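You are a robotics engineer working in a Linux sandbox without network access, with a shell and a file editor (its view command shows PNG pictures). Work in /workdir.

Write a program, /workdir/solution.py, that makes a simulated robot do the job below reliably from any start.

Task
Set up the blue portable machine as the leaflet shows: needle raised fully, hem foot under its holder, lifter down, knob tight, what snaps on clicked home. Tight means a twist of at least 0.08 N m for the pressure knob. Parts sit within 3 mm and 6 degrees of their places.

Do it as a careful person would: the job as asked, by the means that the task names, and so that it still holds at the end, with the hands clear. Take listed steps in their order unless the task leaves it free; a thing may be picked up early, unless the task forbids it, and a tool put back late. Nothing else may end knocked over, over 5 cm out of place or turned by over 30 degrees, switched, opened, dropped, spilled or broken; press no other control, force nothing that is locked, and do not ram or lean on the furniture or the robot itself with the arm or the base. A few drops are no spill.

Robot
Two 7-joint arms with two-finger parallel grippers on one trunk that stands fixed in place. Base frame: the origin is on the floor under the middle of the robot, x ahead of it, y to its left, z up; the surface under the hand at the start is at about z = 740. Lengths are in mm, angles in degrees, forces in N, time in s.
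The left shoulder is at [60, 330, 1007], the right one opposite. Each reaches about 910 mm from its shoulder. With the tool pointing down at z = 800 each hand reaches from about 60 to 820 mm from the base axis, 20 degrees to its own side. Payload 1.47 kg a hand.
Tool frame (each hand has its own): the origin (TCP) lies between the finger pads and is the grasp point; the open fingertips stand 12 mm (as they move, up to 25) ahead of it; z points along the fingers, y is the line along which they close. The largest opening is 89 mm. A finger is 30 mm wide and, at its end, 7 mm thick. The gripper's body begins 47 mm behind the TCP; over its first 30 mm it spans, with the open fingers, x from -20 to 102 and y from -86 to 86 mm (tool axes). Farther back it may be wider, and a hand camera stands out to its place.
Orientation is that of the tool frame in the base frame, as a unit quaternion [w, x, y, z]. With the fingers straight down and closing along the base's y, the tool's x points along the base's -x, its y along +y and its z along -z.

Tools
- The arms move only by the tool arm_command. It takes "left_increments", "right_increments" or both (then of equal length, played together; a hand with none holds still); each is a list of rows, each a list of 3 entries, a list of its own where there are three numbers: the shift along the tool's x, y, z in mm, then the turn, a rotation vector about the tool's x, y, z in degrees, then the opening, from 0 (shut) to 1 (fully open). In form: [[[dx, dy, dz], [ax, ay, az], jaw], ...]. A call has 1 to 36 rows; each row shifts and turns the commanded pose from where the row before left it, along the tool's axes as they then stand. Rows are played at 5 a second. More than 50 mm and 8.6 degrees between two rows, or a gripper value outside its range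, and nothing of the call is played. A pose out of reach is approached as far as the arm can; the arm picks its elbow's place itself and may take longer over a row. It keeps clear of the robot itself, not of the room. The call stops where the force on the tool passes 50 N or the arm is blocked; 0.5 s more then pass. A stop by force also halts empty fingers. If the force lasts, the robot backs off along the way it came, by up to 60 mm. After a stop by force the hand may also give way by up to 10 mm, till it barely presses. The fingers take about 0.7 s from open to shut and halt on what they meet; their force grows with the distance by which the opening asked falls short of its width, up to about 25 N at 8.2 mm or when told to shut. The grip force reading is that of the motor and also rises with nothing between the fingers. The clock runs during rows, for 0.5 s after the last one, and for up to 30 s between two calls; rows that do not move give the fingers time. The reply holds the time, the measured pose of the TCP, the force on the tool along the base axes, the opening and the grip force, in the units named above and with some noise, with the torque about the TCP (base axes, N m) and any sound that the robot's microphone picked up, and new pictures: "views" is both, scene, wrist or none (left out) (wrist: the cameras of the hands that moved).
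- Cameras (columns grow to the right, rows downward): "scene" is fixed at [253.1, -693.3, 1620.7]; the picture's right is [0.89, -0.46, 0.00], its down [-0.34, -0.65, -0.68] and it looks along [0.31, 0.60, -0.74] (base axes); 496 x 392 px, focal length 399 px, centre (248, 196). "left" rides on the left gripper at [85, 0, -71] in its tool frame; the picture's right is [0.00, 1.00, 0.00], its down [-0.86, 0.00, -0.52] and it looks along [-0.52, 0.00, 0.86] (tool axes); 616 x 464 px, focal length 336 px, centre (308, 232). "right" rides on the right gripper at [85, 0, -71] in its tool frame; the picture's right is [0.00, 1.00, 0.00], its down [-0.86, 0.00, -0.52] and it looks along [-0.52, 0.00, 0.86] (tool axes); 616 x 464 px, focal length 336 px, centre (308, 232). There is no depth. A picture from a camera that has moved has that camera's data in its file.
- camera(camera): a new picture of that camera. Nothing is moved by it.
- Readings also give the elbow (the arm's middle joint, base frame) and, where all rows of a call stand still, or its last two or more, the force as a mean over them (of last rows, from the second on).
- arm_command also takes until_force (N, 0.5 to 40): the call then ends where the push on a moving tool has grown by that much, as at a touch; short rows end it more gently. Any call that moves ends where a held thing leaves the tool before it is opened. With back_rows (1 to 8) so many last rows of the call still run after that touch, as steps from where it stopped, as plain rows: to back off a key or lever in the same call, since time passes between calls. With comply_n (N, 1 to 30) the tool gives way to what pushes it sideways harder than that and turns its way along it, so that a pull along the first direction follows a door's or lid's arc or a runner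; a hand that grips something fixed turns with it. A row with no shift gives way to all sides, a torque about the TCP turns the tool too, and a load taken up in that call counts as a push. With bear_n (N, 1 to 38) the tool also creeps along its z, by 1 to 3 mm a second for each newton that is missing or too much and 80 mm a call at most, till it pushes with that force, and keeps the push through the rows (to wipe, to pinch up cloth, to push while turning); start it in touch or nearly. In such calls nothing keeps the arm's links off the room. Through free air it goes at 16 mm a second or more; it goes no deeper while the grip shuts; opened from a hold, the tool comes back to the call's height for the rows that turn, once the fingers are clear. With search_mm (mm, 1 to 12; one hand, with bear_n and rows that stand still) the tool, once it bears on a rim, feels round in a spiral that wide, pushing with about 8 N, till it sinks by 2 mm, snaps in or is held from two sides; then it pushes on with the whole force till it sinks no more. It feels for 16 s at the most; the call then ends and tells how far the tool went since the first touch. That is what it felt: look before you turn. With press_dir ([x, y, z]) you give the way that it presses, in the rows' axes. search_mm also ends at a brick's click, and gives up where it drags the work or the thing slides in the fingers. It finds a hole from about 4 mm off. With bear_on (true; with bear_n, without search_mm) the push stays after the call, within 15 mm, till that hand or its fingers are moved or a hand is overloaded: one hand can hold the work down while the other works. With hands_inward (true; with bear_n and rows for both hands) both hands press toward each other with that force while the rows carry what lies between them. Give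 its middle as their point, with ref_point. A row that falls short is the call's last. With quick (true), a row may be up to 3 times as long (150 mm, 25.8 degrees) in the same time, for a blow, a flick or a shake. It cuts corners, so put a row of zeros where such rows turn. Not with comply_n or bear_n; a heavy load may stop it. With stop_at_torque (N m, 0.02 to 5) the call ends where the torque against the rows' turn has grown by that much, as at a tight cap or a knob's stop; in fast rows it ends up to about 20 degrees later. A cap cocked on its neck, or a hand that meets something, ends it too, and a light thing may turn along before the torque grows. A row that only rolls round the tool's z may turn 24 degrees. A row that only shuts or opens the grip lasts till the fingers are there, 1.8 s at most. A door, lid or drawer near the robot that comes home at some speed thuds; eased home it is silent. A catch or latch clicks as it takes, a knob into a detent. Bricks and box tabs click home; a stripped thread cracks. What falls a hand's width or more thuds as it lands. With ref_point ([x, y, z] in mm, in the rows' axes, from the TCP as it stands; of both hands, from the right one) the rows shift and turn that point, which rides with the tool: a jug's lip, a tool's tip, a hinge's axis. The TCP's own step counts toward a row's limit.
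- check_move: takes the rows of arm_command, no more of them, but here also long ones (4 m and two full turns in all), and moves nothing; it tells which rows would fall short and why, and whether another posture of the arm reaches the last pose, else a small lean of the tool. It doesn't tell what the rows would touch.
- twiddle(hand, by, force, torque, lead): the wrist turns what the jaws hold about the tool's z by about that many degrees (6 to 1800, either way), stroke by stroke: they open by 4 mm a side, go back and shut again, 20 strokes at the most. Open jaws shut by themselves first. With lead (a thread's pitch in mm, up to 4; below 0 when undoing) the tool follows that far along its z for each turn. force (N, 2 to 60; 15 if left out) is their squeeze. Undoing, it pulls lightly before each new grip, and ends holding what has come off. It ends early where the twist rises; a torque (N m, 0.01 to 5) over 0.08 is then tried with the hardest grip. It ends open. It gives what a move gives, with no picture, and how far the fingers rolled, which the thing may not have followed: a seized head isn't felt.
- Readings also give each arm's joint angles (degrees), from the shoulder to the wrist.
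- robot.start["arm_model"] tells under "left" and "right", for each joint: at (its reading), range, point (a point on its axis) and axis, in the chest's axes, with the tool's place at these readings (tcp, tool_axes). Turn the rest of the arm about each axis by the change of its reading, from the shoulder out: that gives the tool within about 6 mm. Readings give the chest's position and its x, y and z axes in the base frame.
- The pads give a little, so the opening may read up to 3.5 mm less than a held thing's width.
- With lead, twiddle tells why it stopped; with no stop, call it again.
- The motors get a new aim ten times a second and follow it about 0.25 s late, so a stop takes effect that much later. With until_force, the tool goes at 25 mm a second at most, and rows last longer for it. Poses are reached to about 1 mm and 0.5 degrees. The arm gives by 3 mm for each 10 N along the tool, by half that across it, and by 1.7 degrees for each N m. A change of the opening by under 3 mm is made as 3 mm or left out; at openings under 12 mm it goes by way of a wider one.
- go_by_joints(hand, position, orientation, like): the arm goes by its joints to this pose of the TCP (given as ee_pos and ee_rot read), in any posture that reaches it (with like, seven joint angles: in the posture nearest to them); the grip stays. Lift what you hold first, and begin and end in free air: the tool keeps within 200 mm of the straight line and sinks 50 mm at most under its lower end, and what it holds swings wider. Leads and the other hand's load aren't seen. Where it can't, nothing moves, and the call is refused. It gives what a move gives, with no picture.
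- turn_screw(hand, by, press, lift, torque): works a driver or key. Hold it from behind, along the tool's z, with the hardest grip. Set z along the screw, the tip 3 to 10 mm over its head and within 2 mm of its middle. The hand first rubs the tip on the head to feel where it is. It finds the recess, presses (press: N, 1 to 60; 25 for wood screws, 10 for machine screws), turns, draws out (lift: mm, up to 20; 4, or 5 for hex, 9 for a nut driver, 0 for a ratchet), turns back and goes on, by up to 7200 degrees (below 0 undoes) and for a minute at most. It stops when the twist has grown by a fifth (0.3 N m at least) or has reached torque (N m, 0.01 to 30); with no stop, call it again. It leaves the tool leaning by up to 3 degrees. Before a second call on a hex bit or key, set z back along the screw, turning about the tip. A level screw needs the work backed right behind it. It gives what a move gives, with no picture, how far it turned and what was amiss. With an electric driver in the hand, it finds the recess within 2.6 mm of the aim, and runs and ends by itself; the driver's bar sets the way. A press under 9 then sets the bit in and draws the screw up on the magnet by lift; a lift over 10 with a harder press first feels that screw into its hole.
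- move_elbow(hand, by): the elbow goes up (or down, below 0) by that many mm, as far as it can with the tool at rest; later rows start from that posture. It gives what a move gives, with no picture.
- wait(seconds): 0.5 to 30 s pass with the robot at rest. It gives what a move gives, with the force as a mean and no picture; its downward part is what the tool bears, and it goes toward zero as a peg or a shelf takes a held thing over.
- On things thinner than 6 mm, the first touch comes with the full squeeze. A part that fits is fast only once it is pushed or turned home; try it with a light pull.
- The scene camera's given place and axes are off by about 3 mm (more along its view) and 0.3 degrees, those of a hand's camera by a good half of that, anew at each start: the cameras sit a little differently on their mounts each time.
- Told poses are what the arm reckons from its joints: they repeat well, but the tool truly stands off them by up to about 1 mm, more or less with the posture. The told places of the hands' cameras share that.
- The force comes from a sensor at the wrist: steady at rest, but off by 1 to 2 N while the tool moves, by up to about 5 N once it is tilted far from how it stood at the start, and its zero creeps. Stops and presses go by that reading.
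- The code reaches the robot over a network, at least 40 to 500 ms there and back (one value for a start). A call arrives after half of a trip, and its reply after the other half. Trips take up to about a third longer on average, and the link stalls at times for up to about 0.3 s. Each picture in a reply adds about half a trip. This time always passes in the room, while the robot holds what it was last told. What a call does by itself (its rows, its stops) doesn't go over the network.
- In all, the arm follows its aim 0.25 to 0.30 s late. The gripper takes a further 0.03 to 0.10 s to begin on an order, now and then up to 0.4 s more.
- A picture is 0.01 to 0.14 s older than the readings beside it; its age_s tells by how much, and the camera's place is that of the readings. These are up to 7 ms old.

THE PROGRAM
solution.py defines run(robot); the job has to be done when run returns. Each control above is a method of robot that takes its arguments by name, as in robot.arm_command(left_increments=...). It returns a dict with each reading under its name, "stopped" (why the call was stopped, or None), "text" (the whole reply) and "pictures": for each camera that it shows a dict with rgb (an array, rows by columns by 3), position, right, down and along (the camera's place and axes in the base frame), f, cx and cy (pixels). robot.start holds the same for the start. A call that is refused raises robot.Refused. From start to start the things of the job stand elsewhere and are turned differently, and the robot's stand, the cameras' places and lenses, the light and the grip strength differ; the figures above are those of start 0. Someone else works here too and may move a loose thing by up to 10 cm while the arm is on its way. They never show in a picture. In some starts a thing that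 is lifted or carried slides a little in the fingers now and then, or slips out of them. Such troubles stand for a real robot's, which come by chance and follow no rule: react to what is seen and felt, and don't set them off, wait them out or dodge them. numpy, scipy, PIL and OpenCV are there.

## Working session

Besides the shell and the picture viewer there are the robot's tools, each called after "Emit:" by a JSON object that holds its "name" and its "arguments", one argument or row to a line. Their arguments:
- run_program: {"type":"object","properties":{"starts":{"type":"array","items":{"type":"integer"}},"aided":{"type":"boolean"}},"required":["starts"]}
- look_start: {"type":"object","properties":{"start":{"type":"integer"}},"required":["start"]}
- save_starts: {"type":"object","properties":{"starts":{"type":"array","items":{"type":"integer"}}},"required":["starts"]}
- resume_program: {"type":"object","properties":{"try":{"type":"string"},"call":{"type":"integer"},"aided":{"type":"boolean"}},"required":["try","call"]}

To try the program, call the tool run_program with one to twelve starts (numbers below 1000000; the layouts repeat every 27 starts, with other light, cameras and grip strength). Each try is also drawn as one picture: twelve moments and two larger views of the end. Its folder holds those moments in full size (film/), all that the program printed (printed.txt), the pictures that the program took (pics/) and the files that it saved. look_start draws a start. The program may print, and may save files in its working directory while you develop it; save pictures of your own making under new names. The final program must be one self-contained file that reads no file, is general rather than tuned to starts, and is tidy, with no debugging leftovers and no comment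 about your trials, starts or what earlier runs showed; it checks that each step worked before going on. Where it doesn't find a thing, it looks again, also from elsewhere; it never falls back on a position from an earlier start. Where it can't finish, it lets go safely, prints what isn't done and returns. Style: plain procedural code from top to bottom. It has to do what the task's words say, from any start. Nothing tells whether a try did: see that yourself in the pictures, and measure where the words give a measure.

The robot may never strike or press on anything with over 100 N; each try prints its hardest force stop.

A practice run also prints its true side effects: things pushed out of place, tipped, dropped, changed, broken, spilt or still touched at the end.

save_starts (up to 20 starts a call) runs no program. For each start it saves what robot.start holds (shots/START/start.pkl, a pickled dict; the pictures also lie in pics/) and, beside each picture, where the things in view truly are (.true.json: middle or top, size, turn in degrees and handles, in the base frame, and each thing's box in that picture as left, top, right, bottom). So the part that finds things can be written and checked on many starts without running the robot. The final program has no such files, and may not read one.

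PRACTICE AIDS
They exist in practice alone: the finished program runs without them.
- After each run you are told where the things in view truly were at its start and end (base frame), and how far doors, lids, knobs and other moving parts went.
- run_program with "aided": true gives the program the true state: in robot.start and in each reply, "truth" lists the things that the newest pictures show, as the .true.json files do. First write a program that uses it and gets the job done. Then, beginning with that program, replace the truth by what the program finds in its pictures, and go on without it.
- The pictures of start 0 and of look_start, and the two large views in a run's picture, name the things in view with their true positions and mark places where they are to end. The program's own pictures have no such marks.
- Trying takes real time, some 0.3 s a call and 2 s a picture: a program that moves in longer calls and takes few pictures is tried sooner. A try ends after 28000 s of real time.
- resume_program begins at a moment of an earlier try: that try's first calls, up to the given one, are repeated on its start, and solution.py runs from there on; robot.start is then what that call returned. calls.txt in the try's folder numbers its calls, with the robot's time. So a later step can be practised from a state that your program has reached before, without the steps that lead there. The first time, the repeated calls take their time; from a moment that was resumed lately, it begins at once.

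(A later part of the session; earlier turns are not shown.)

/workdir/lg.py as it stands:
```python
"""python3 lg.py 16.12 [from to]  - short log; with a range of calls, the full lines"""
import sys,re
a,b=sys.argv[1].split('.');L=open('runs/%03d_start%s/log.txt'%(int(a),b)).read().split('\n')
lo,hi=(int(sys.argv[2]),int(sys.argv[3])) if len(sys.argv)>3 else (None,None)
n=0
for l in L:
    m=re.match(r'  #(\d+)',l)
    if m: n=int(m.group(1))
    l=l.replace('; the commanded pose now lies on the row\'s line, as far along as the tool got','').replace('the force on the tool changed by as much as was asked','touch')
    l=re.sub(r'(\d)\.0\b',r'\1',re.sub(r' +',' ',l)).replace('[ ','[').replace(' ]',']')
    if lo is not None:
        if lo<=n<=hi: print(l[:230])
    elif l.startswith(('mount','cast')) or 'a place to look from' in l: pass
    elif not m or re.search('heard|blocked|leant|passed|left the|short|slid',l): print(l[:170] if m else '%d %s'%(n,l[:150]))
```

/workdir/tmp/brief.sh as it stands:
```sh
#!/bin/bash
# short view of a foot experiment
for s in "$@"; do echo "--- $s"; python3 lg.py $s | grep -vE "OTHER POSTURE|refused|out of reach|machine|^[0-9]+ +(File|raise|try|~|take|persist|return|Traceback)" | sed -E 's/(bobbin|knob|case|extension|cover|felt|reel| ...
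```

```bash
cd /workdir; ls; wc -l src/*.py; cat x16.py; tmp/brief.sh 52.8 | tail -40
```

```text
aik.py
aik_body.py
build.py
calib.py
chk.py
dev.py
dv.py
e1.py
e2.py
e3.py
fing.py
fitl.py
g4.py
geo.py
kin.py
lay.py
lg.py
lib0.py
mm.py
mont.py
mont2.py
mt.py
pics
pl.py
rs.py
runs
shots
sm.py
solution.py
src
start0
t1.py
tmp
x1.py
x10.py
x11.py
x12.py
x13.py
x14.py
x15.py
x16.py
x2.py
x3.py
x4.py
x5.py
x6.py
x7.py
x8.py
x9.py
xlib.py
    84 src/a_base.py
   146 src/b_arm.py
   104 src/c_edges.py
   331 src/d_move.py
    42 src/e_world.py
    71 src/f_camera.py
    72 src/g_parts.py
   227 src/h_find.py
   139 src/i_look.py
   298 src/j_grip.py
   323 src/k_place.py
    86 src/l_controls.py
   105 src/m_job.py
  2028 total
def run(robot):
    cover = part_steps()[2]
    try:
        begin(robot)
        notice(find_machine(), PARTS, S['machine'][:3, 3], 450)
        S['views'] = [survey(*AROUND[k]) for k in (2, 0)]
        g = hold(48.6, -1.5, 67, 0, 5, 90)
        def flip(step):
            hand = fetch(step)
            set_down(hand, [(h, g) for h in HANDS])
            take(step, begin_at([o for t in S['things'][-1:] for h in HANDS for o in grip_options(t, h, g, 0)], 'plate'))
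            turn_over([h for h in HANDS if holding(h)][0])
        persist(flip, cover)
        p = at(S['machine'], S['lost']); p[2] = TABLE
        for d, lean, h in ((300, 31, 'left'), (300, 31, 'right'), (200, 10, 'left'), (200, 60, 'left'), (200, 60, 'right')):
            pic = look_at(p, d, (lean,), (h,))
            for t in notice(pic, ['cover'], p, 130):
                if t['kind'] == 'cover': locate([pic], 'cover', t['T'], 0)
    except Exception:
        print(traceback.format_exc())
    _print('\n' * 2000)
--- 52.8
11 notice 7.7s cap(629,-261,745|0 
18 notice 5.8s foot(542,330,755|17 0.72) 
18 ===== flip hook cover call 18 t 40 cpu 20
19 begin_at the hook cover 0.2s ('left', 'cost 420', 'head 81 lean 19', 
21 locate cover [483.4 394. 747.8 -2.2 -7.2 -95.5] 0.86 
24 locate cover [483.5 393.9 746.7 -3.9 -9.4 -95.7] 0.75 
39 begin_at a bare place on the table 0.5s ('left', 'cost 30', 'head -140 lean 24', 
41 held moved [0.4 -0.1 2.7 0.5 6. -1.6] 0.73
49 begin_at the hook cover 0.5s ('left', 'cost 44', 'head 39 lean 51', 
51 locate cover [481.3 -34.5 740. 0. -0. 41.3] 0.90 
54 locate cover [481.3 -34.3 740. 0. -0. 41.4] 0.79 
70 begin_at a bare place on the table 1.3s ('left', 'cost 27', 'head -120 lean 51', 
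72 held moved [-0.1 0.2 -0.1 -0.3 0.1 -0.1] 1.00
76 begin_at plate 0.0s no arm reaches plate
78 !! Trying again: no arm reaches plate
80 begin_at the hook cover 0.1s ('left', 'cost 55', 'head -120 lean 52', 
82 locate cover [540.3 125.6 740. -0. -0. -120.2] 1.00 
85 locate cover [540.4 125.7 740. -0. -0. -120.2] 0.73 
87 !! Trying again: the hook cover does not stay where it was seen
88 begin_at the hook cover 0.1s ('left', 'cost 42', 'head -120 lean 52', 
90 locate cover [540.7 125.9 740. -0. -0. -120.1] 1.00 
93 locate cover [540.8 125.9 740. -0. -0. -120.1] 0.88 
110 held moved [-0.1 0.4 -0.3 -0.3 0. -0.1] 0.96
116 begin_at a bare place on the table 0.7s ('left', 'cost 64', 'head -59 lean 52', 
118 held moved [-0.3 -0. -0.1 -0. -0.1 0.1] 0.96
127 begin_at plate 0.6s ('left', 'cost 117', 'head 29 lean 67', 
129 locate cover [542.3 -113.1 740. 0. -0. -60.3] 0.84 
132 locate cover [542.4 -113.1 740. 0. -0. -60.1] 0.69 
142 held moved [-0. 0.1 0.6 0.7 0. -0.1] 0.94
145 begin_at a bare place on the table 0.3s ('left', 'cost 53', 'head -59 lean 42', 
153 locate cover [452.4 165.6 747.4 -8.2 -2.4 29.9] 0.74 
157 locate cover [451.9 165.1 746. -8. -2.6 29.8] 0.75 
161 locate cover [453.7 166.3 746.8 2.1 -12. -148.8] 0.67 
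166 locate cover [454. 166.6 746. -8.9 1.4 29.7] 0.74 
174 locate cover [453.6 165.7 744.9 -8.8 1.5 29.5] 0.74 
174 
```

```bash
cd /workdir; cat src/a_base.py src/e_world.py src/f_camera.py src/g_parts.py src/h_find.py
```

```text
import contextlib
import heapq

import cv2
import numpy as np
from scipy.spatial.transform import Rotation

X, Y, Z = np.eye(3)
HANDS = ('left', 'right')
TABLE = 740.0
CHANCE = np.random.default_rng(0)
S = {}


class Trouble(Exception):
    """A step did not work out; the text says what was seen or felt."""


class Moved(Trouble):
    """The machine may have been shifted and has to be found anew."""


# ---------------------------------------------------------------- poses

def vec(*v):
    return np.array(v, float)


def unit(v):
    return np.asarray(v, float) / np.linalg.norm(v)


def turn(axis, deg):
    return Rotation.from_rotvec(unit(axis) * np.radians(deg)).as_matrix()


def pose(p=(0, 0, 0), R=np.eye(3)):
    T = np.eye(4)
    T[:3, :3], T[:3, 3] = R, p
    return T


def flat(x, y, z, yaw=0.0):
    return pose((x, y, z), turn(Z, yaw))


def inv(T):
    return pose(-T[:3, :3].T @ T[:3, 3], T[:3, :3].T)


def at(T, p):
    return np.asarray(p, float) @ T[:3, :3].T + T[:3, 3]


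def shifted(T, d):
    return pose(T[:3, 3] + d, T[:3, :3])


def swung(T, point, axis, deg):
    R = turn(axis, deg)
    return pose(point - R @ point, R) @ T


def rotvec(R):
    return np.degrees(Rotation.from_matrix(R).as_rotvec())


def nudge(x):
    """A pose from a shift (mm) and a rotation vector (degrees)."""
    return pose(x[:3], Rotation.from_rotvec(np.radians(x[3:6])).as_matrix())


def yaw_of(T):
    return np.degrees(np.arctan2(T[1, 0], T[0, 0]))


def wrap(deg):
    return (deg + 180) % 360 - 180


def aim(heading, lean, roll=180):
    """Tool axes: fingers leaning from straight down toward the heading; roll 180 has the camera on top."""
    return turn(Z, heading) @ turn(Y, -lean) @ np.diag([-1.0, 1.0, -1.0]) @ turn(Z, roll)



# ---------------------------------------------------------------- the machine and the room
# The machine's frame has its origin on the table under the middle of the bobbin pit, x to the back, y to the left.
# DECKS are the heights at which a loose part may lie, the table's and the machine's, with their bounds.

BED, TOP = 62.0, 237.0
STUD, WINDER = vec(56.4, 3.5, 238.8), vec(50.5, -221, 238.5)
SOCKETS = {'left': vec(56.6, -118.5, 247), 'right': vec(56.6, -172.7, 247)}
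WHEEL, LIFTER = vec(55, -285, 186), vec(64, -64, 150)
BODY = [(19, 92.5, -40, 39, 120, TOP), (19, 92.5, -256, 39, 163, TOP), (8, 92.5, -262, -173, 0, 163), (24, 86, -290, -256, 155, 217),
        (-33, 97, -262, 43, 0, BED), (-37, 101, -270, 102, 0, 12), (-17, 64, -76, -52, 145, 155), (42, 64, -8, 12, 70, 120)]
DECKS = {0: (-900, 900, -900, 900), 12: (-37, 101, 43, 102), BED: (-33, 97, -262, 100), TOP: (19, 92.5, -256, 39)}
WALLS = [(-900, 800, 552, 900, 0, 1500), (400, 800, -900, 900, 0, 1500)]
LEAFLET = pose((182, 0, 0), turn(Y, 35)), (0, 150, 118, 560, 0, 310)

TOP_LINES = np.vstack([line((x, -225, TOP), (x, 15, TOP), 40) for x in (18.8, 92.3)])
STUD_EDGES = arc(STUD, 8.8, 30)
WINDER_EDGES = arc(WINDER, 8.15, 28)
SOCKET_EDGES = {side: np.vstack([arc(p, 9, 30), arc(p, 3, 14)]) for side, p in SOCKETS.items()}
RECESS_EDGES = rectangle(-24.6, 24.6, -36.8, 36.8, BED, 2.5)
RING_EDGES = np.vstack([arc(vec(0, 0, 44.3), r, 44) for r in (20.7, 16.8)])
PLATE_EDGES = np.vstack([rectangle(26.4, 76, -32, 32, BED), rectangle(43.2, 45.2, -3.5, 3.5, BED, 1.2)]
                        + [rectangle(33.8, 61.2, s * 4.7, s * 7.05, BED, 2) for s in (1, -1)])
RAIL_EDGES = np.vstack([line((x, 48, z), (x, 93, z), 16) for x, z in ((54.4, 11.8), (54.4, 15.5), (56.2, 18), (71.8, 18))]
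                       + [line((57, 93.9, 18), (71, 93.9, 18), 6), line((-15, 101.4, 11.8), (85, 101.4, 11.8), 30)])
MARKS = np.vstack([TOP_LINES, STUD_EDGES, WINDER_EDGES, *SOCKET_EDGES.values(), RECESS_EDGES, RING_EDGES, PLATE_EDGES, RAIL_EDGES])


def obstacles(but=None):
    """The room as blocks; the table and the trays come first."""
    M = S['machine']
    if M is None:
        return [block(np.eye(4), 250, 1500, -1500, 1500, 0, 1020), block(np.eye(4), -500, 1500, 560, 900, 0, 2000)]
    blocks = [block(S['room'], -900, 800, -900, 900, -200, 0)] + [block(pose(p), -70, 70, -70, 70, 0, 10) for p in S['trays']]
    blocks += [block(S['room'], *wall) for wall in WALLS]
    studs = [(x - 9, x + 9, y - 9, y + 9, TOP, z) for (x, y, _), z in zip([STUD, WINDER, *SOCKETS.values()], (254, 256, 247, 247))]
    blocks += [block(M, *b) for b in BODY + studs] + [block(M @ LEAFLET[0], *LEAFLET[1])]
    things = [(t['kind'], t['T']) for t in S['things'] if t is not but] + [(kind, M @ T) for kind, T in S['fitted'] + S['placed']]
    for kind, T in things:
        blocks += [block(T, *box) for box in PARTS[kind]['boxes']]
    return blocks

# ---------------------------------------------------------------- the hand cameras

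MOUNT = pose((85, 0, -70.8), np.array([[0, 1, 0], [-0.856, 0, -0.517], [-0.517, 0, 0.856]]).T)
OPEN_FINGERS = np.vstack([line(np.multiply(a, (1, s, 1)), np.multiply(b, (1, s, 1)), n) for s in (1, -1) for a, b, n in (
    ((-11.2, 44.35, 10.95), (11.2, 44.35, 10.95), 14), ((-14.15, 44.35, 7), (-14.15, 44.35, -22), 20),
    ((14.72, 52.28, 8.8), (14.72, 52.28, -1.2), 8), ((14.12, 46.85, 12.16), (14.12, 51.78, 12.16), 8),
    ((14.72, 53.2, -8), (14.72, 53.2, -23), 10))])


def veil(pic, corners):
    """Mark the outline of these points as hiding what lies behind."""
    hull = cv2.convexHull(np.clip(project(pic, corners), -9999, 9999).round().astype(np.int32))
    cv2.fillConvexPoly(pic['hidden'], hull, 1)
    cv2.polylines(pic['hidden'], [hull], True, 1, 5)


def corners_of(x0, x1, y0, y1, z0, z1):
    return np.array([(x, y, z) for x in (x0, x1) for y in (y0, y1) for z in (z0, z1)], float)


def colour_cast(pic):
    """How far the camera's tones are off, judged by the wooden table."""
    tones = pic['tone'][::4, ::4].reshape(-1, 3)
    wood = (np.abs(tones[:, 0] - 0.3) < 0.22) & (np.abs(tones[:, 1] + 0.45) < 0.25)
    return np.median(tones[wood], 0) - vec(0.27, -0.37, 0) if wood.mean() > 0.05 else np.zeros(3)


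def develop(raw, mount, cast, width):
    """A picture with its camera's true pose, the tool's pose, its tones and a mask of the fingers."""
    axes = Rotation.from_matrix(np.array([raw['right'], raw['down'], raw['along']]).T).as_matrix()
    told = pose(raw['position'], axes)
    rgb = np.ascontiguousarray(raw['rgb'][..., :3], np.uint8)
    pic = dict(rgb=rgb, soft=cv2.GaussianBlur(rgb.astype(np.float32), (0, 0), 0.7), f=raw['f'],
               centre=vec(raw['cx'], raw['cy']) - 0.5, T=told @ nudge(mount), tool=told @ inv(MOUNT),
               hidden=np.zeros(rgb.shape[:2], np.uint8))
    r, g, b = np.moveaxis(pic['soft'] + 4, -1, 0)
    pic['tone'] = (np.log(np.dstack([r / g, b / g, (r + g + b) / 335])) - cast).astype(np.float32)
    w, tip = width / 2, tip_depth(width)
    for side in (1, -1):
        for y0, y1, z0, z1 in ((w, w + 8, tip - 40, tip), (w + 2, w + 11, tip - 40, tip - 14), (w - 2, w + 60, tip - 62, tip - 38)):
            veil(pic, at(pic['tool'], corners_of(-15.5, 15.5, side * y0, side * y1, z0, z1)))
    return pic


def look(hand):
    play(hand, [np.zeros(6)])
    return develop(S['robot'].camera(camera=hand)['pictures'][hand], S[hand]['mount'], S[hand]['cast'], S[hand]['width'])


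def edge_support(pic, models, blur=1.0):
    """For each of many placed models, how much of it lies on edges of the picture (0 to 1)."""
    image = np.log(cv2.GaussianBlur(pic['soft'], (0, 0), blur) + 20)
    uv, along, normal = across(pic, models)
    cross = np.linalg.norm(sample(image, uv + blur * normal) - sample(image, uv - blur * normal), axis=-1)
    length = np.linalg.norm(sample(image, uv + blur * along) - sample(image, uv - blur * along), axis=-1)
    return np.mean(np.tanh(np.maximum(cross - length, 0) / 0.2) * shows(pic, models[..., :3]), -1)


def mount_error(pic):
    """How the camera truly sits on the hand, from the outline of the open fingers; None if they are not clear."""
    pic = dict(pic, T=MOUNT, hidden=0 * pic['hidden'])

    def fingers(x):
        return placed(MOUNT @ inv(MOUNT @ nudge(x)), OPEN_FINGERS)

    grid = [vec(a, b, c, 0, 0, 0) for a in range(-4, 5) for b in range(-4, 5) for c in range(-6, 7, 2)]
    first = grid[np.argmax(edge_support(pic, np.array([fingers(x) for x in grid]), 1.5))]
    x, share = fit_edges([pic], lambda x: [fingers(x)], [2, 2, 3, 0.17, 0.17, 0.17], start=first)
    return x if share > 0.85 else None



# ---------------------------------------------------------------- what the parts look like
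# Each part's frame lies on its underside, turned as the machine's frame when the part is in its place.
# edges: what shows from above; level: the height of the main ones; drums: (radius, from, to) of round bodies;
# patches: points on and around the part with the colours that they may have; size: half length, half width, height;
# stands: the heights over the table at which the part may stand in its tray. A sole is the foot lying on its back.

COLOURS = dict(white=(0.07, -0.13, 0.65, 0.17, 0.17, 0.55), pale=(0.09, -0.15, 0.5, 0.17, 0.19, 0.6),
               grey=(0.05, -0.09, -0.25, 0.13, 0.15, 0.65), dark=(0.08, -0.14, -0.8, 0.22, 0.22, 0.9),
               dim=(0, -0.1, -1.2, 0.8, 0.8, 1.7), metal=(0.08, -0.12, 0.4, 0.25, 0.28, 1.1),
               green=(-0.6, -0.58, -0.5, 0.35, 0.3, 0.8), mint=(-0.36, -0.15, -0.3, 0.28, 0.15, 1.1),
               blue=(-0.27, 0.14, 0.0, 0.24, 0.16, 1.0), wood=(0.3, -0.41, -0.3, 0.16, 0.18, 1.0),
               red=(1.1, -0.1, -0.5, 0.6, 0.4, 1.3), yellow=(0.3, -1.3, -0.3, 0.3, 0.65, 1.3))


def ring(r, z):
    return arc(vec(0, 0, z), r, int(12 + 2.4 * r))


def round_part(rims, drums, patches, tray, stands=(4,)):
    size = np.max(drums, 0)[[0, 0, 2]]
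    patches = [(ring(r, z), colour) for r, z, colour in patches] + [(ring(size[0] + 6, 0), tray + ' wood')]
    return dict(edges=np.vstack([ring(*rim) for rim in rims]), level=rims[0][1], drums=drums, patches=patches,
                size=size, boxes=[(-r, r, -r, r, low, high) for r, low, high in drums], stands=stands, yaws=[0])


def flat_part(edges, level, patches, boxes, stands, yaws):
    return dict(edges=np.vstack(edges), level=level, drums=[], patches=patches,
                size=np.max(boxes, 0)[1::2], boxes=boxes, stands=stands, yaws=yaws)


RIB = -22.9
FOOT_OUTLINE = [(17.6, 7.9), (0, 8.2), (-5.2, 7.9), (-10.1, 6.5), (-12.5, 4.8), (-12.4, 1.4), (-17.6, 1.4), (-17.7, -2.6),
                (-11, -2.8), (-3.4, -3.6), (-1.2, -6.4), (17.6, -6.6)]
FOOT_BARS = np.array([(-2.2, y, 1.2) for y in (-2, -1, 0, 1, 2)] + [(18.4, y, 1.9) for y in (-5.5, -4.5, 5, 6, 7)])
SOLE = np.array([[(x, y, 4.5) for x in np.arange(0.5, 15, 1.5)] for y in (-4, -2, 0, 2)])
PARTS = {
    'case': round_part([(16.15, 13), (12.25, 13)], [(16.15, 0, 13)], [(14, 13, 'dark')], 'mint'),
    'bobbin': round_part([(10.3, 11.5), (2.85, 11.5)], [(10.3, 0, 11.5)], [(6.8, 11.5, 'white'), (0.6, 11.5, 'dim')], 'mint'),
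    'knob': round_part([(11, 16), (12.85, 13.8)], [(12.85, 0, 13.8), (11, 0, 16)], [(8, 16, 'metal'), (1, 16, 'metal')], 'mint'),
    'post': round_part([(7.9, 13), (2.55, 74.3)], [(7.9, 10, 13), (2.9, 0, 74)],
                       [(5.5, 13, 'pale'), (0.5, 45, 'pale grey'), (0.5, 73, 'pale')], 'grey', (7,)),
    'felt': round_part([(14.9, 5), (3.3, 5)], [(14.9, 0, 5)], [(10, 5, 'green')], 'grey', (12, 4)),
    'reel': round_part([(15, 42), (4.3, 42)], [(15, 0, 42)], [(12, 42, 'white'), (7, 42, 'white')], 'grey'),
    'cap': round_part([(15.6, 4), (6.9, 14), (3, 14)], [(15.6, 0, 4), (6.9, 0, 14)], [(12, 4, 'dark'), (5, 14, 'dark')], 'grey'),
    'foot': flat_part(
        [outline([(x, y, 1.2) for x, y in FOOT_OUTLINE], 1.2), line((19, -6.3, 2.6), (19, 7.7, 2.6), 12), rectangle(-3.2, -1.1, -3.3, 3.4, 1.2, 1)], 1.2,
        [(rectangle(2, 15, -3, 6, 2), 'metal'), (line((-5, -1, 2), (-15, -0.5, 2)), 'metal')]
        + [(line(a, b), 'mint wood') for a, b in (((-18, 13, 0), (22, 13, 0)), ((-18, -11, 0), (22, -11, 0)), ((24, -8, 2), (24, 10, 2)))],
        [(-18, 19, -6.6, 8, 0, 5)], (16, 4), range(0, 360, 8)),
    'sole': flat_part(
        [outline([(x, -y, 4.5) for x, y in FOOT_OUTLINE], 1.2), rectangle(-3.2, -1.1, -3.4, 3.3, 4.5, 1)], 4.5,
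        [(SOLE.reshape(-1, 3), 'metal dark red'), (line((-5, 1, 4.5), (-15, 0.5, 4.5)), 'metal dark red')]
        + [(line(a, b), 'mint wood') for a, b in (((-18, -13, 2), (22, -13, 2)), ((-18, 11, 2), (22, 11, 2)), ((24, -10, 4), (24, 8, 4)))],
        [(-18, 19, -8, 6.6, 0, 5)], (4,), range(0, 360, 8)),
    'cover': flat_part(
        [rectangle(-24.3, 24.3, -36.5, 36.5, z) for z in (3, 0)] + [rectangle(-12.6, 12.6, RIB - 2.6, RIB + 2.6, 12, 2)], 3,
        [(rectangle(-19, 19, -12, 31, 3), 'grey'), (rectangle(-20, 20, -33, -14, 3), 'grey')]
        + [(side, 'mint wood') for side in np.array_split(rectangle(-30, 30, -42, 42, 2), 4)],
        [(-24.3, 24.3, -36.5, 36.5, 0, 3), (-12.6, 12.6, RIB - 2.6, RIB + 2.6, 3, 12)], (0,), range(0, 180, 6)),
    'extension': flat_part(
        [line((-64.4, -28.3, 49.3), (64.4, -28.3, 49.3), 36), line((-45.4, 28.3, 49.3), (45.4, 28.3, 49.3), 26)]
        + [line((x, -28.3, 49.3), (x, 9.3, 49.3), 12) for x in (-64.4, 64.4)]
        + [arc(vec(x, 9.3, 49.3), 19, 9, a, a + 90) for x, a in ((45.4, 0), (-45.4, 90))], 49.3,
        [(rectangle(-55, 55, -20, 18, 50, 8), 'white'), (rectangle(-30, 30, -5, 5, 50, 8), 'white'),
         (rectangle(-80, 80, -44, 44, 25, 8), 'mint wood')],
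        [(-65, 65, -28.5, 28.5, 0, 50)], (0,), range(0, 180, 4)),
}
PARTS['post']['held'] = dict(edges=np.vstack([ring(2.55, 74.3), arc(13 * Z, 7.9, 140), arc(13 * Z, 2.5, 20)]), drums=[(2.2, 13, 74)])
ROUND = [kind for kind in PARTS if PARTS[kind]['drums']]
FEET = ['foot', 'sole']


# ---------------------------------------------------------------- finding things

SURE = 0.55


def likeness(tones, colours):
    """How well tones (red and blue over green, and brightness, as logarithms) match any of the named colours, 0 to 1."""
    ranges = [np.reshape(COLOURS[colour], (2, 3)) for colour in colours.split()]
    return np.max([np.exp(-np.sum(((tones - middle) / spread) ** 4, -1)) for middle, spread in ranges], 0)


def coloured(pic, points, colour, unseen=0.0):
    """The share of those points in view that have the colour; it tends to unseen where few of them are in view."""
    seen = shows(pic, points)
    missing = max(0, 0.3 * len(seen) - seen.sum())
    return (np.sum(likeness(sample(pic['tone'], project(pic, points)), colour) * seen) + unseen * missing) / (seen.sum() + missing)


def glitter(pic, T):
    """How busy with mirror images a foot at T is in the calmest of its thirds, 0 to 1."""
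    points = np.array([[(x + k, y, 2) for k in range(8) for y in np.linspace(*span, 10)]
                       for x, span in ((-10, (-2, 4)), (0, (-5, 6)), (9, (-5, 6)))])
    shades = [sample(pic['tone'], project(pic, at(T, points + 1.5 * d)))[..., 2] for d in (X, -X, Y, -Y)]
    return np.mean(np.tanh(np.ptp(shades, axis=0) / 0.4) * shows(pic, at(T, points)), 1).min()


def colour_match(pic, kind, T, deck):
    """How well the colours on a part at T, and on the table around it as far as that shows, are what they should be; a sole is smooth."""
    if deck and kind in FEET:
        return np.clip(3.3 * glitter(pic, T) - 1.3, 0, 1)
    patches = [(at(T, p[:, :3]), colour) for p, colour in PARTS[kind]['patches'] if not (deck and 'wood' in colour)]
    rough = np.abs(np.diff(sample(pic['tone'], project(pic, at(T, SOLE)))[..., 2], 2)).mean() if kind == 'sole' else 0
    return np.clip(1.15 - 5 * rough, 0, 1) * np.prod([min(1.0, 0.1 + 1.4 * coloured(pic, p, colour, 0.5 * ('wood' in colour))) for p, colour in patches])


def in_sight(points, eye, shape):
    """Which points the round bodies of a part do not hide from the eye; all in the part's frame."""
    sight, seen = eye - points, np.ones(len(points), bool)
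    for r, low, high in shape['drums']:
        for z in np.linspace(low, high, 4 + int(high - low) // 3):
            s = (z - points[:, 2]) / sight[:, 2]
            seen &= (s < 1e-3) | (np.linalg.norm(points[:, :2] + s[:, None] * sight[:, :2], axis=1) > r + 0.2)
    return seen


def edges_seen(shape, T, pic):
    """The edges of a thing at pose T that the thing itself does not hide from the camera."""
    model, eye = shape['edges'], at(inv(T), pic['T'][:3, 3])
    p = model[:, :3]
    seen = in_sight(p, eye, shape)
    if not p[:, 2].all():
        wall = np.sum(np.cross(model[:, 3:], Z) * (eye - p), 1) > 0
        seen = np.where(p[:, 2] == 0, wall, ~wall | (p[:, 2] != shape['level']))
    return model[seen]


def fit_part(pics, shape, T, spread, reaches=(4, 2.5, 1.5)):
    """The pose near T that fits the pictures, and how well; spread is in the part's axes, mm and degrees."""
    models = [edges_seen(shape, T, pic) for pic in pics]
    x, share = fit_edges(pics, lambda x: [placed(T @ nudge(x), m) for m in models], spread, reaches)
    return T @ nudge(x), share


def spots(pic, edges, z, yaws, centre, half):
    """The level poses (at height z, within half of centre) at which most of these edges lie on the picture's."""
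    cell = max(0.5, np.linalg.norm(vec(*centre[:2], z) - pic['T'][:3, 3]) / pic['f'], np.abs(edges[:, :2]).max() / 45)
    n = int(np.linalg.norm(edges[:, :2], axis=1).max() / cell) + 3
    k = np.arange(-int(half / cell) - n, int(half / cell) + n + 1) * cell
    grid = np.stack(np.broadcast_arrays(centre[0] + k[:, None], centre[1] + k[None, :], z), -1)
    image = np.log(cv2.GaussianBlur(sample(pic['soft'], project(pic, grid)), (0, 0), 0.8) + 20)
    gx, gy = np.gradient(image, axis=(0, 1))
    weight = cv2.erode(shows(pic, grid).astype(np.uint8), np.ones((3, 3), np.uint8)) / (np.sum(gx ** 2 + gy ** 2, -1) + 0.004)
    field = [(f * weight).astype(np.float32) for f in (np.sum(gy ** 2 - gx ** 2, -1), -2 * np.sum(gx * gy, -1))]
    best, turned = np.full(weight.shape, -1.0), np.zeros(weight.shape)
    for yaw in yaws:
        e = placed(flat(0, 0, 0, yaw), edges)
        kernels = np.zeros((2, 2 * n + 1, 2 * n + 1), np.float32)
        i, j = (np.round(e[:, :2] / cell).astype(int) + n).T
        for kernel, value in zip(kernels, (e[:, 3] ** 2 - e[:, 4] ** 2, 2 * e[:, 3] * e[:, 4])):
            np.add.at(kernel, (i, j), value / len(e))
        score = sum(cv2.filter2D(f, -1, kernel, borderType=cv2.BORDER_CONSTANT) for f, kernel in zip(field, kernels))
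        turned[score > best] = yaw
        best = np.maximum(best, score)
    i, j = np.nonzero((best >= cv2.dilate(best, np.ones((7, 7), np.uint8))) & (best > 0.12))
    return [flat(*grid[i[m], j[m]], turned[i[m], j[m]]) for m in np.argsort(-best[i, j])[:80]]


def flips(kind):
    return (0, 180) if kind in ('cover', 'extension') else (0,)


def on_deck(T, deck):
    """Whether T lies within the deck's bounds, and not on the feed slots, which look much like a foot."""
    x, y, _ = at(inv(S['machine']), T[:3, 3])
    return DECKS[deck][0] < x < DECKS[deck][1] and DECKS[deck][2] < y < DECKS[deck][3] and not (deck == BED and np.hypot(x - 46, y) < 13)


def candidates(pic, kind, centre, half, deck):
    """Where a part of this kind may stand in the picture, as pairs of score and pose."""
    shape, out = PARTS[kind], []
    main = shape['edges'][np.abs(shape['edges'][:, 2] - shape['level']) < 1.9]
    lean = 8 if kind == 'cover' else 0.1
    places = spots(pic, main, TABLE + (deck or shape['stands'][0]) + shape['level'], shape['yaws'], centre, half)
    places = [P @ flat(0, 0, -shape['level'], yaw) for P in places if on_deck(P, deck) for yaw in flips(kind)]
    for T in [T for T in places if colour_match(pic, kind, T, deck) > 0.2][:8]:
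        T, share = fit_part([pic], shape, T, (3, 3, 1 if deck else 5, lean, lean, 0.01 if kind in ROUND else 5), (5, 3, 2, 1.5))
        support = edge_support(pic, placed(T, edges_seen(shape, T, pic)))
        out.append((np.sqrt(support * share) * colour_match(pic, kind, T, deck) * (0.8 if kind == 'knob' else 1), T))
    return out


def radius(kind):
    return PARTS[kind]['size'][:2].max()


def apart(A, B):
    return np.linalg.norm(A[:2, 3] - B[:2, 3])


def thread(pic, kind, T):
    """How red and how yellow the side of a bobbin or reel is, where it faces the camera."""
    r, _, height = PARTS[kind]['size']
    toward = np.degrees(np.arctan2(*(pic['T'][:2, 3] - T[:2, 3])[::-1]))
    points = np.vstack([arc(T[:3, 3] + k * height * Z, r - 1.2, 9, toward - 45, toward + 45)[:, :3] for k in (0.15, 0.3, 0.45)])
    return {colour: coloured(pic, points, colour) for colour in ('red', 'yellow')}


def masked(pic, T, boxes):
    """The picture with these boxes, given in the frame T, masked."""
    pic = dict(pic, hidden=pic['hidden'].copy())
    for box in boxes:
        corners = at(T, corners_of(*box))
        edges = np.linspace(corners[:, None], corners[None], 30).reshape(-1, 3)
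        front = edges[at(inv(pic['T']), edges)[:, 2] > 15]
        if len(front):
            veil(pic, front)
    return pic


def in_the_open(pic, deck=0):
    """The picture with the leaflet masked, and all of the machine that stands higher than the deck."""
    for kind, T in S['fitted']:
        pic = masked(pic, S['machine'] @ T, [box for box in PARTS[kind]['boxes'] if T[2, 3] + box[5] > deck + 1])
    return masked(masked(pic, S['machine'], [box for box in BODY if box[5] > deck]), S['machine'] @ LEAFLET[0], LEAFLET[1:])


def notice(pic, kinds, centre, half, deck=0):
    """Bring the list of loose things up to date with these kinds around the centre, on the table also the round ones; gives those seen."""
    pic, found, kept = in_the_open(pic, deck), [], []
    kinds = [kind for kind in PARTS if (kind in kinds or (kind in ROUND and not deck)) and (kind != 'sole' or S['lost'] is not None)]
    seen = [(score, kind, T) for kind in kinds for score, T in candidates(pic, kind, centre, half, deck)]
    for score, kind, T in sorted(seen, key=lambda c: -c[0]):
        if score > 0.42 and all(apart(T, t['T']) > 0.7 * max(radius(kind), radius(t['kind'])) for t in found):
            found.append(dict(kind=kind, T=T, deck=deck, score=score, checked=False, **thread(pic, kind, T)))
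    for old in S['things']:
        same = [t for t in found if t['kind'] == old['kind'] and apart(t['T'], old['T']) < 12]
        for t in same:
            t.update({key: max(t[key], old[key]) for key in ('red', 'yellow', 'score', 'checked')})
        near = np.linalg.norm(old['T'][:3, 3] - pic['T'][:3, 3]) < (260 if old['score'] > SURE else 480)
        near = near and old['deck'] == deck and np.abs(old['T'][:2, 3] - centre[:2]).max() < half
        gone = near and old['kind'] in kinds and shows(pic, at(old['T'], PARTS[old['kind']]['edges'][:, :3])).mean() > 0.8
        if not same and not gone:
            kept.append(old)
    S['things'] = found + kept
    for t in [] if deck else found:
        spot = vec(*t['T'][:2, 3], TABLE)
        if coloured(pic, spot + ring(radius(t['kind']) + 8, 0)[:, :3], 'wood') < 0.3 and all(np.linalg.norm(spot - p) > 30 for p in S['trays']):
            S['trays'].append(spot)
    return found


def seen_at(pic, shape, T, z):
    """The level pose at height z that looks like T in the picture."""
    top = on_level(pic, project(pic, at(T, shape['level'] * Z)), z + shape['level'])
    return flat(*top[:2], z, yaw_of(T))


def locate(pics, kind, T, deck):
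    """The exact pose of a loose part near T, from pictures taken close by, and how well it fits."""
    shape, pics, floor = PARTS[kind], [in_the_open(pic, deck) for pic in pics], TABLE + deck
    twist = 0.01 if kind in ROUND else 4
    if kind == 'cover':
        level = [seen_at(pics[0], shape, T, floor + z) for z in (0, 6, 12)]
        guesses = level + [level[1] @ nudge(vec(0, 0, 2, a, b, 0)) for a, b in ((12, 0), (-12, 0), (0, 16), (0, -16))]
        fits = [fit_part(pics, shape, G @ flat(0, 0, 0, yaw), (4, 4, 6, 10, 10, 4), (8, 5, 3, 1.5)) for G in guesses for yaw in (0, 180)]
        T, share = max(fits, key=lambda fit: fit[1])
        if T[2, 2] < np.cos(np.radians(3)) or T[2, 3] > floor + 3:
            return T, share
    T, share = fit_part(pics, shape, flat(*T[:3, 3], yaw_of(T)), (3, 3, 5, 0.01, 0.01, twist), (7, 4, 2.5, 1.5))
    around = arc(vec(*T[:2, 3], TABLE), radius(kind) + 8, 40)[:, :3]
    stands = [0] if deck or max(coloured(pic, around, 'wood') for pic in pics) > 0.7 else shape['stands']
    fits = [fit_part(pics, shape, seen_at(pics[0], shape, T, floor + z), (3, 3, 0.01, 0.01, 0.01, twist)) for z in stands]
    Q, best = fits[np.argmax([fit[1] - (0.1 if len(pics) > 1 else 0.4) * k for k, fit in enumerate(fits)])]
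    return (T, share) if len(pics) > 1 and share > best + 0.1 and abs(T[2, 3] - Q[2, 3]) > 4 else (Q, best)


def marks_seen(pic, M):
    """The edges of the machine at pose M, and of the parts on it, as far as those parts do not hide them."""
    eye, marks = at(inv(M), pic['T'][:3, 3]), MARKS
    for kind, T in S['fitted']:
        if kind == 'cover':
            marks = marks[np.any(np.abs(marks[:, :2]) > (25, 37), 1) | (marks[:, 2] > TOP - 1)]
        marks = marks[in_sight(at(inv(T), marks[:, :3]), at(inv(T), eye), PARTS[kind])]
        marks = np.vstack([marks, placed(T, edges_seen(PARTS[kind], M @ T, pic))])
    return marks


def machine_in(pic):
    """The middle of the largest blue patch, and the machine's pose if its top shows whole; None for what is not seen."""
    mask = cv2.morphologyEx((likeness(pic['tone'], 'blue') > 0.4).astype(np.uint8), cv2.MORPH_OPEN, np.ones((5, 5), np.uint8))
    count, labels, stats, _ = cv2.connectedComponentsWithStats(mask)
    large = [k for k in range(1, count) if stats[k, 4] > 1500]
    if not large:
        return None, None
    points = on_level(pic, np.argwhere(np.isin(labels, large))[::7, ::-1], TABLE + TOP)[:, :2]
    (x, y), (a, b), yaw = cv2.minAreaRect(points.astype(np.float32))
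    if not 255 < max(a, b) < 330:
        return vec(x, y), None
    M = flat(x, y, TABLE, (yaw + 90 * (a > b) + 90) % 180 - 90) @ flat(min(a, b) / 2 - 92.3, 108, 0)
    edges = marks_seen(pic, M)
    edges = edges[edges[:, 2] > TOP - 1]
    guesses = [M @ flat(dx, dy, 0, dyaw) for dx in range(-9, 10, 3) for dy in range(-15, 16, 3) for dyaw in (-2, 0, 2)]
    M = guesses[np.argmax(edge_support(pic, np.array([placed(G, edges) for G in guesses]), 2.0))]
    x, share = fit_edges([pic], lambda x: [placed(M @ flat(*x), edges)], (4, 4, 0.01, 2), (6, 4, 2.5, 1.5))
    return points.mean(0), M @ flat(*x) if share > 0.45 else None
```

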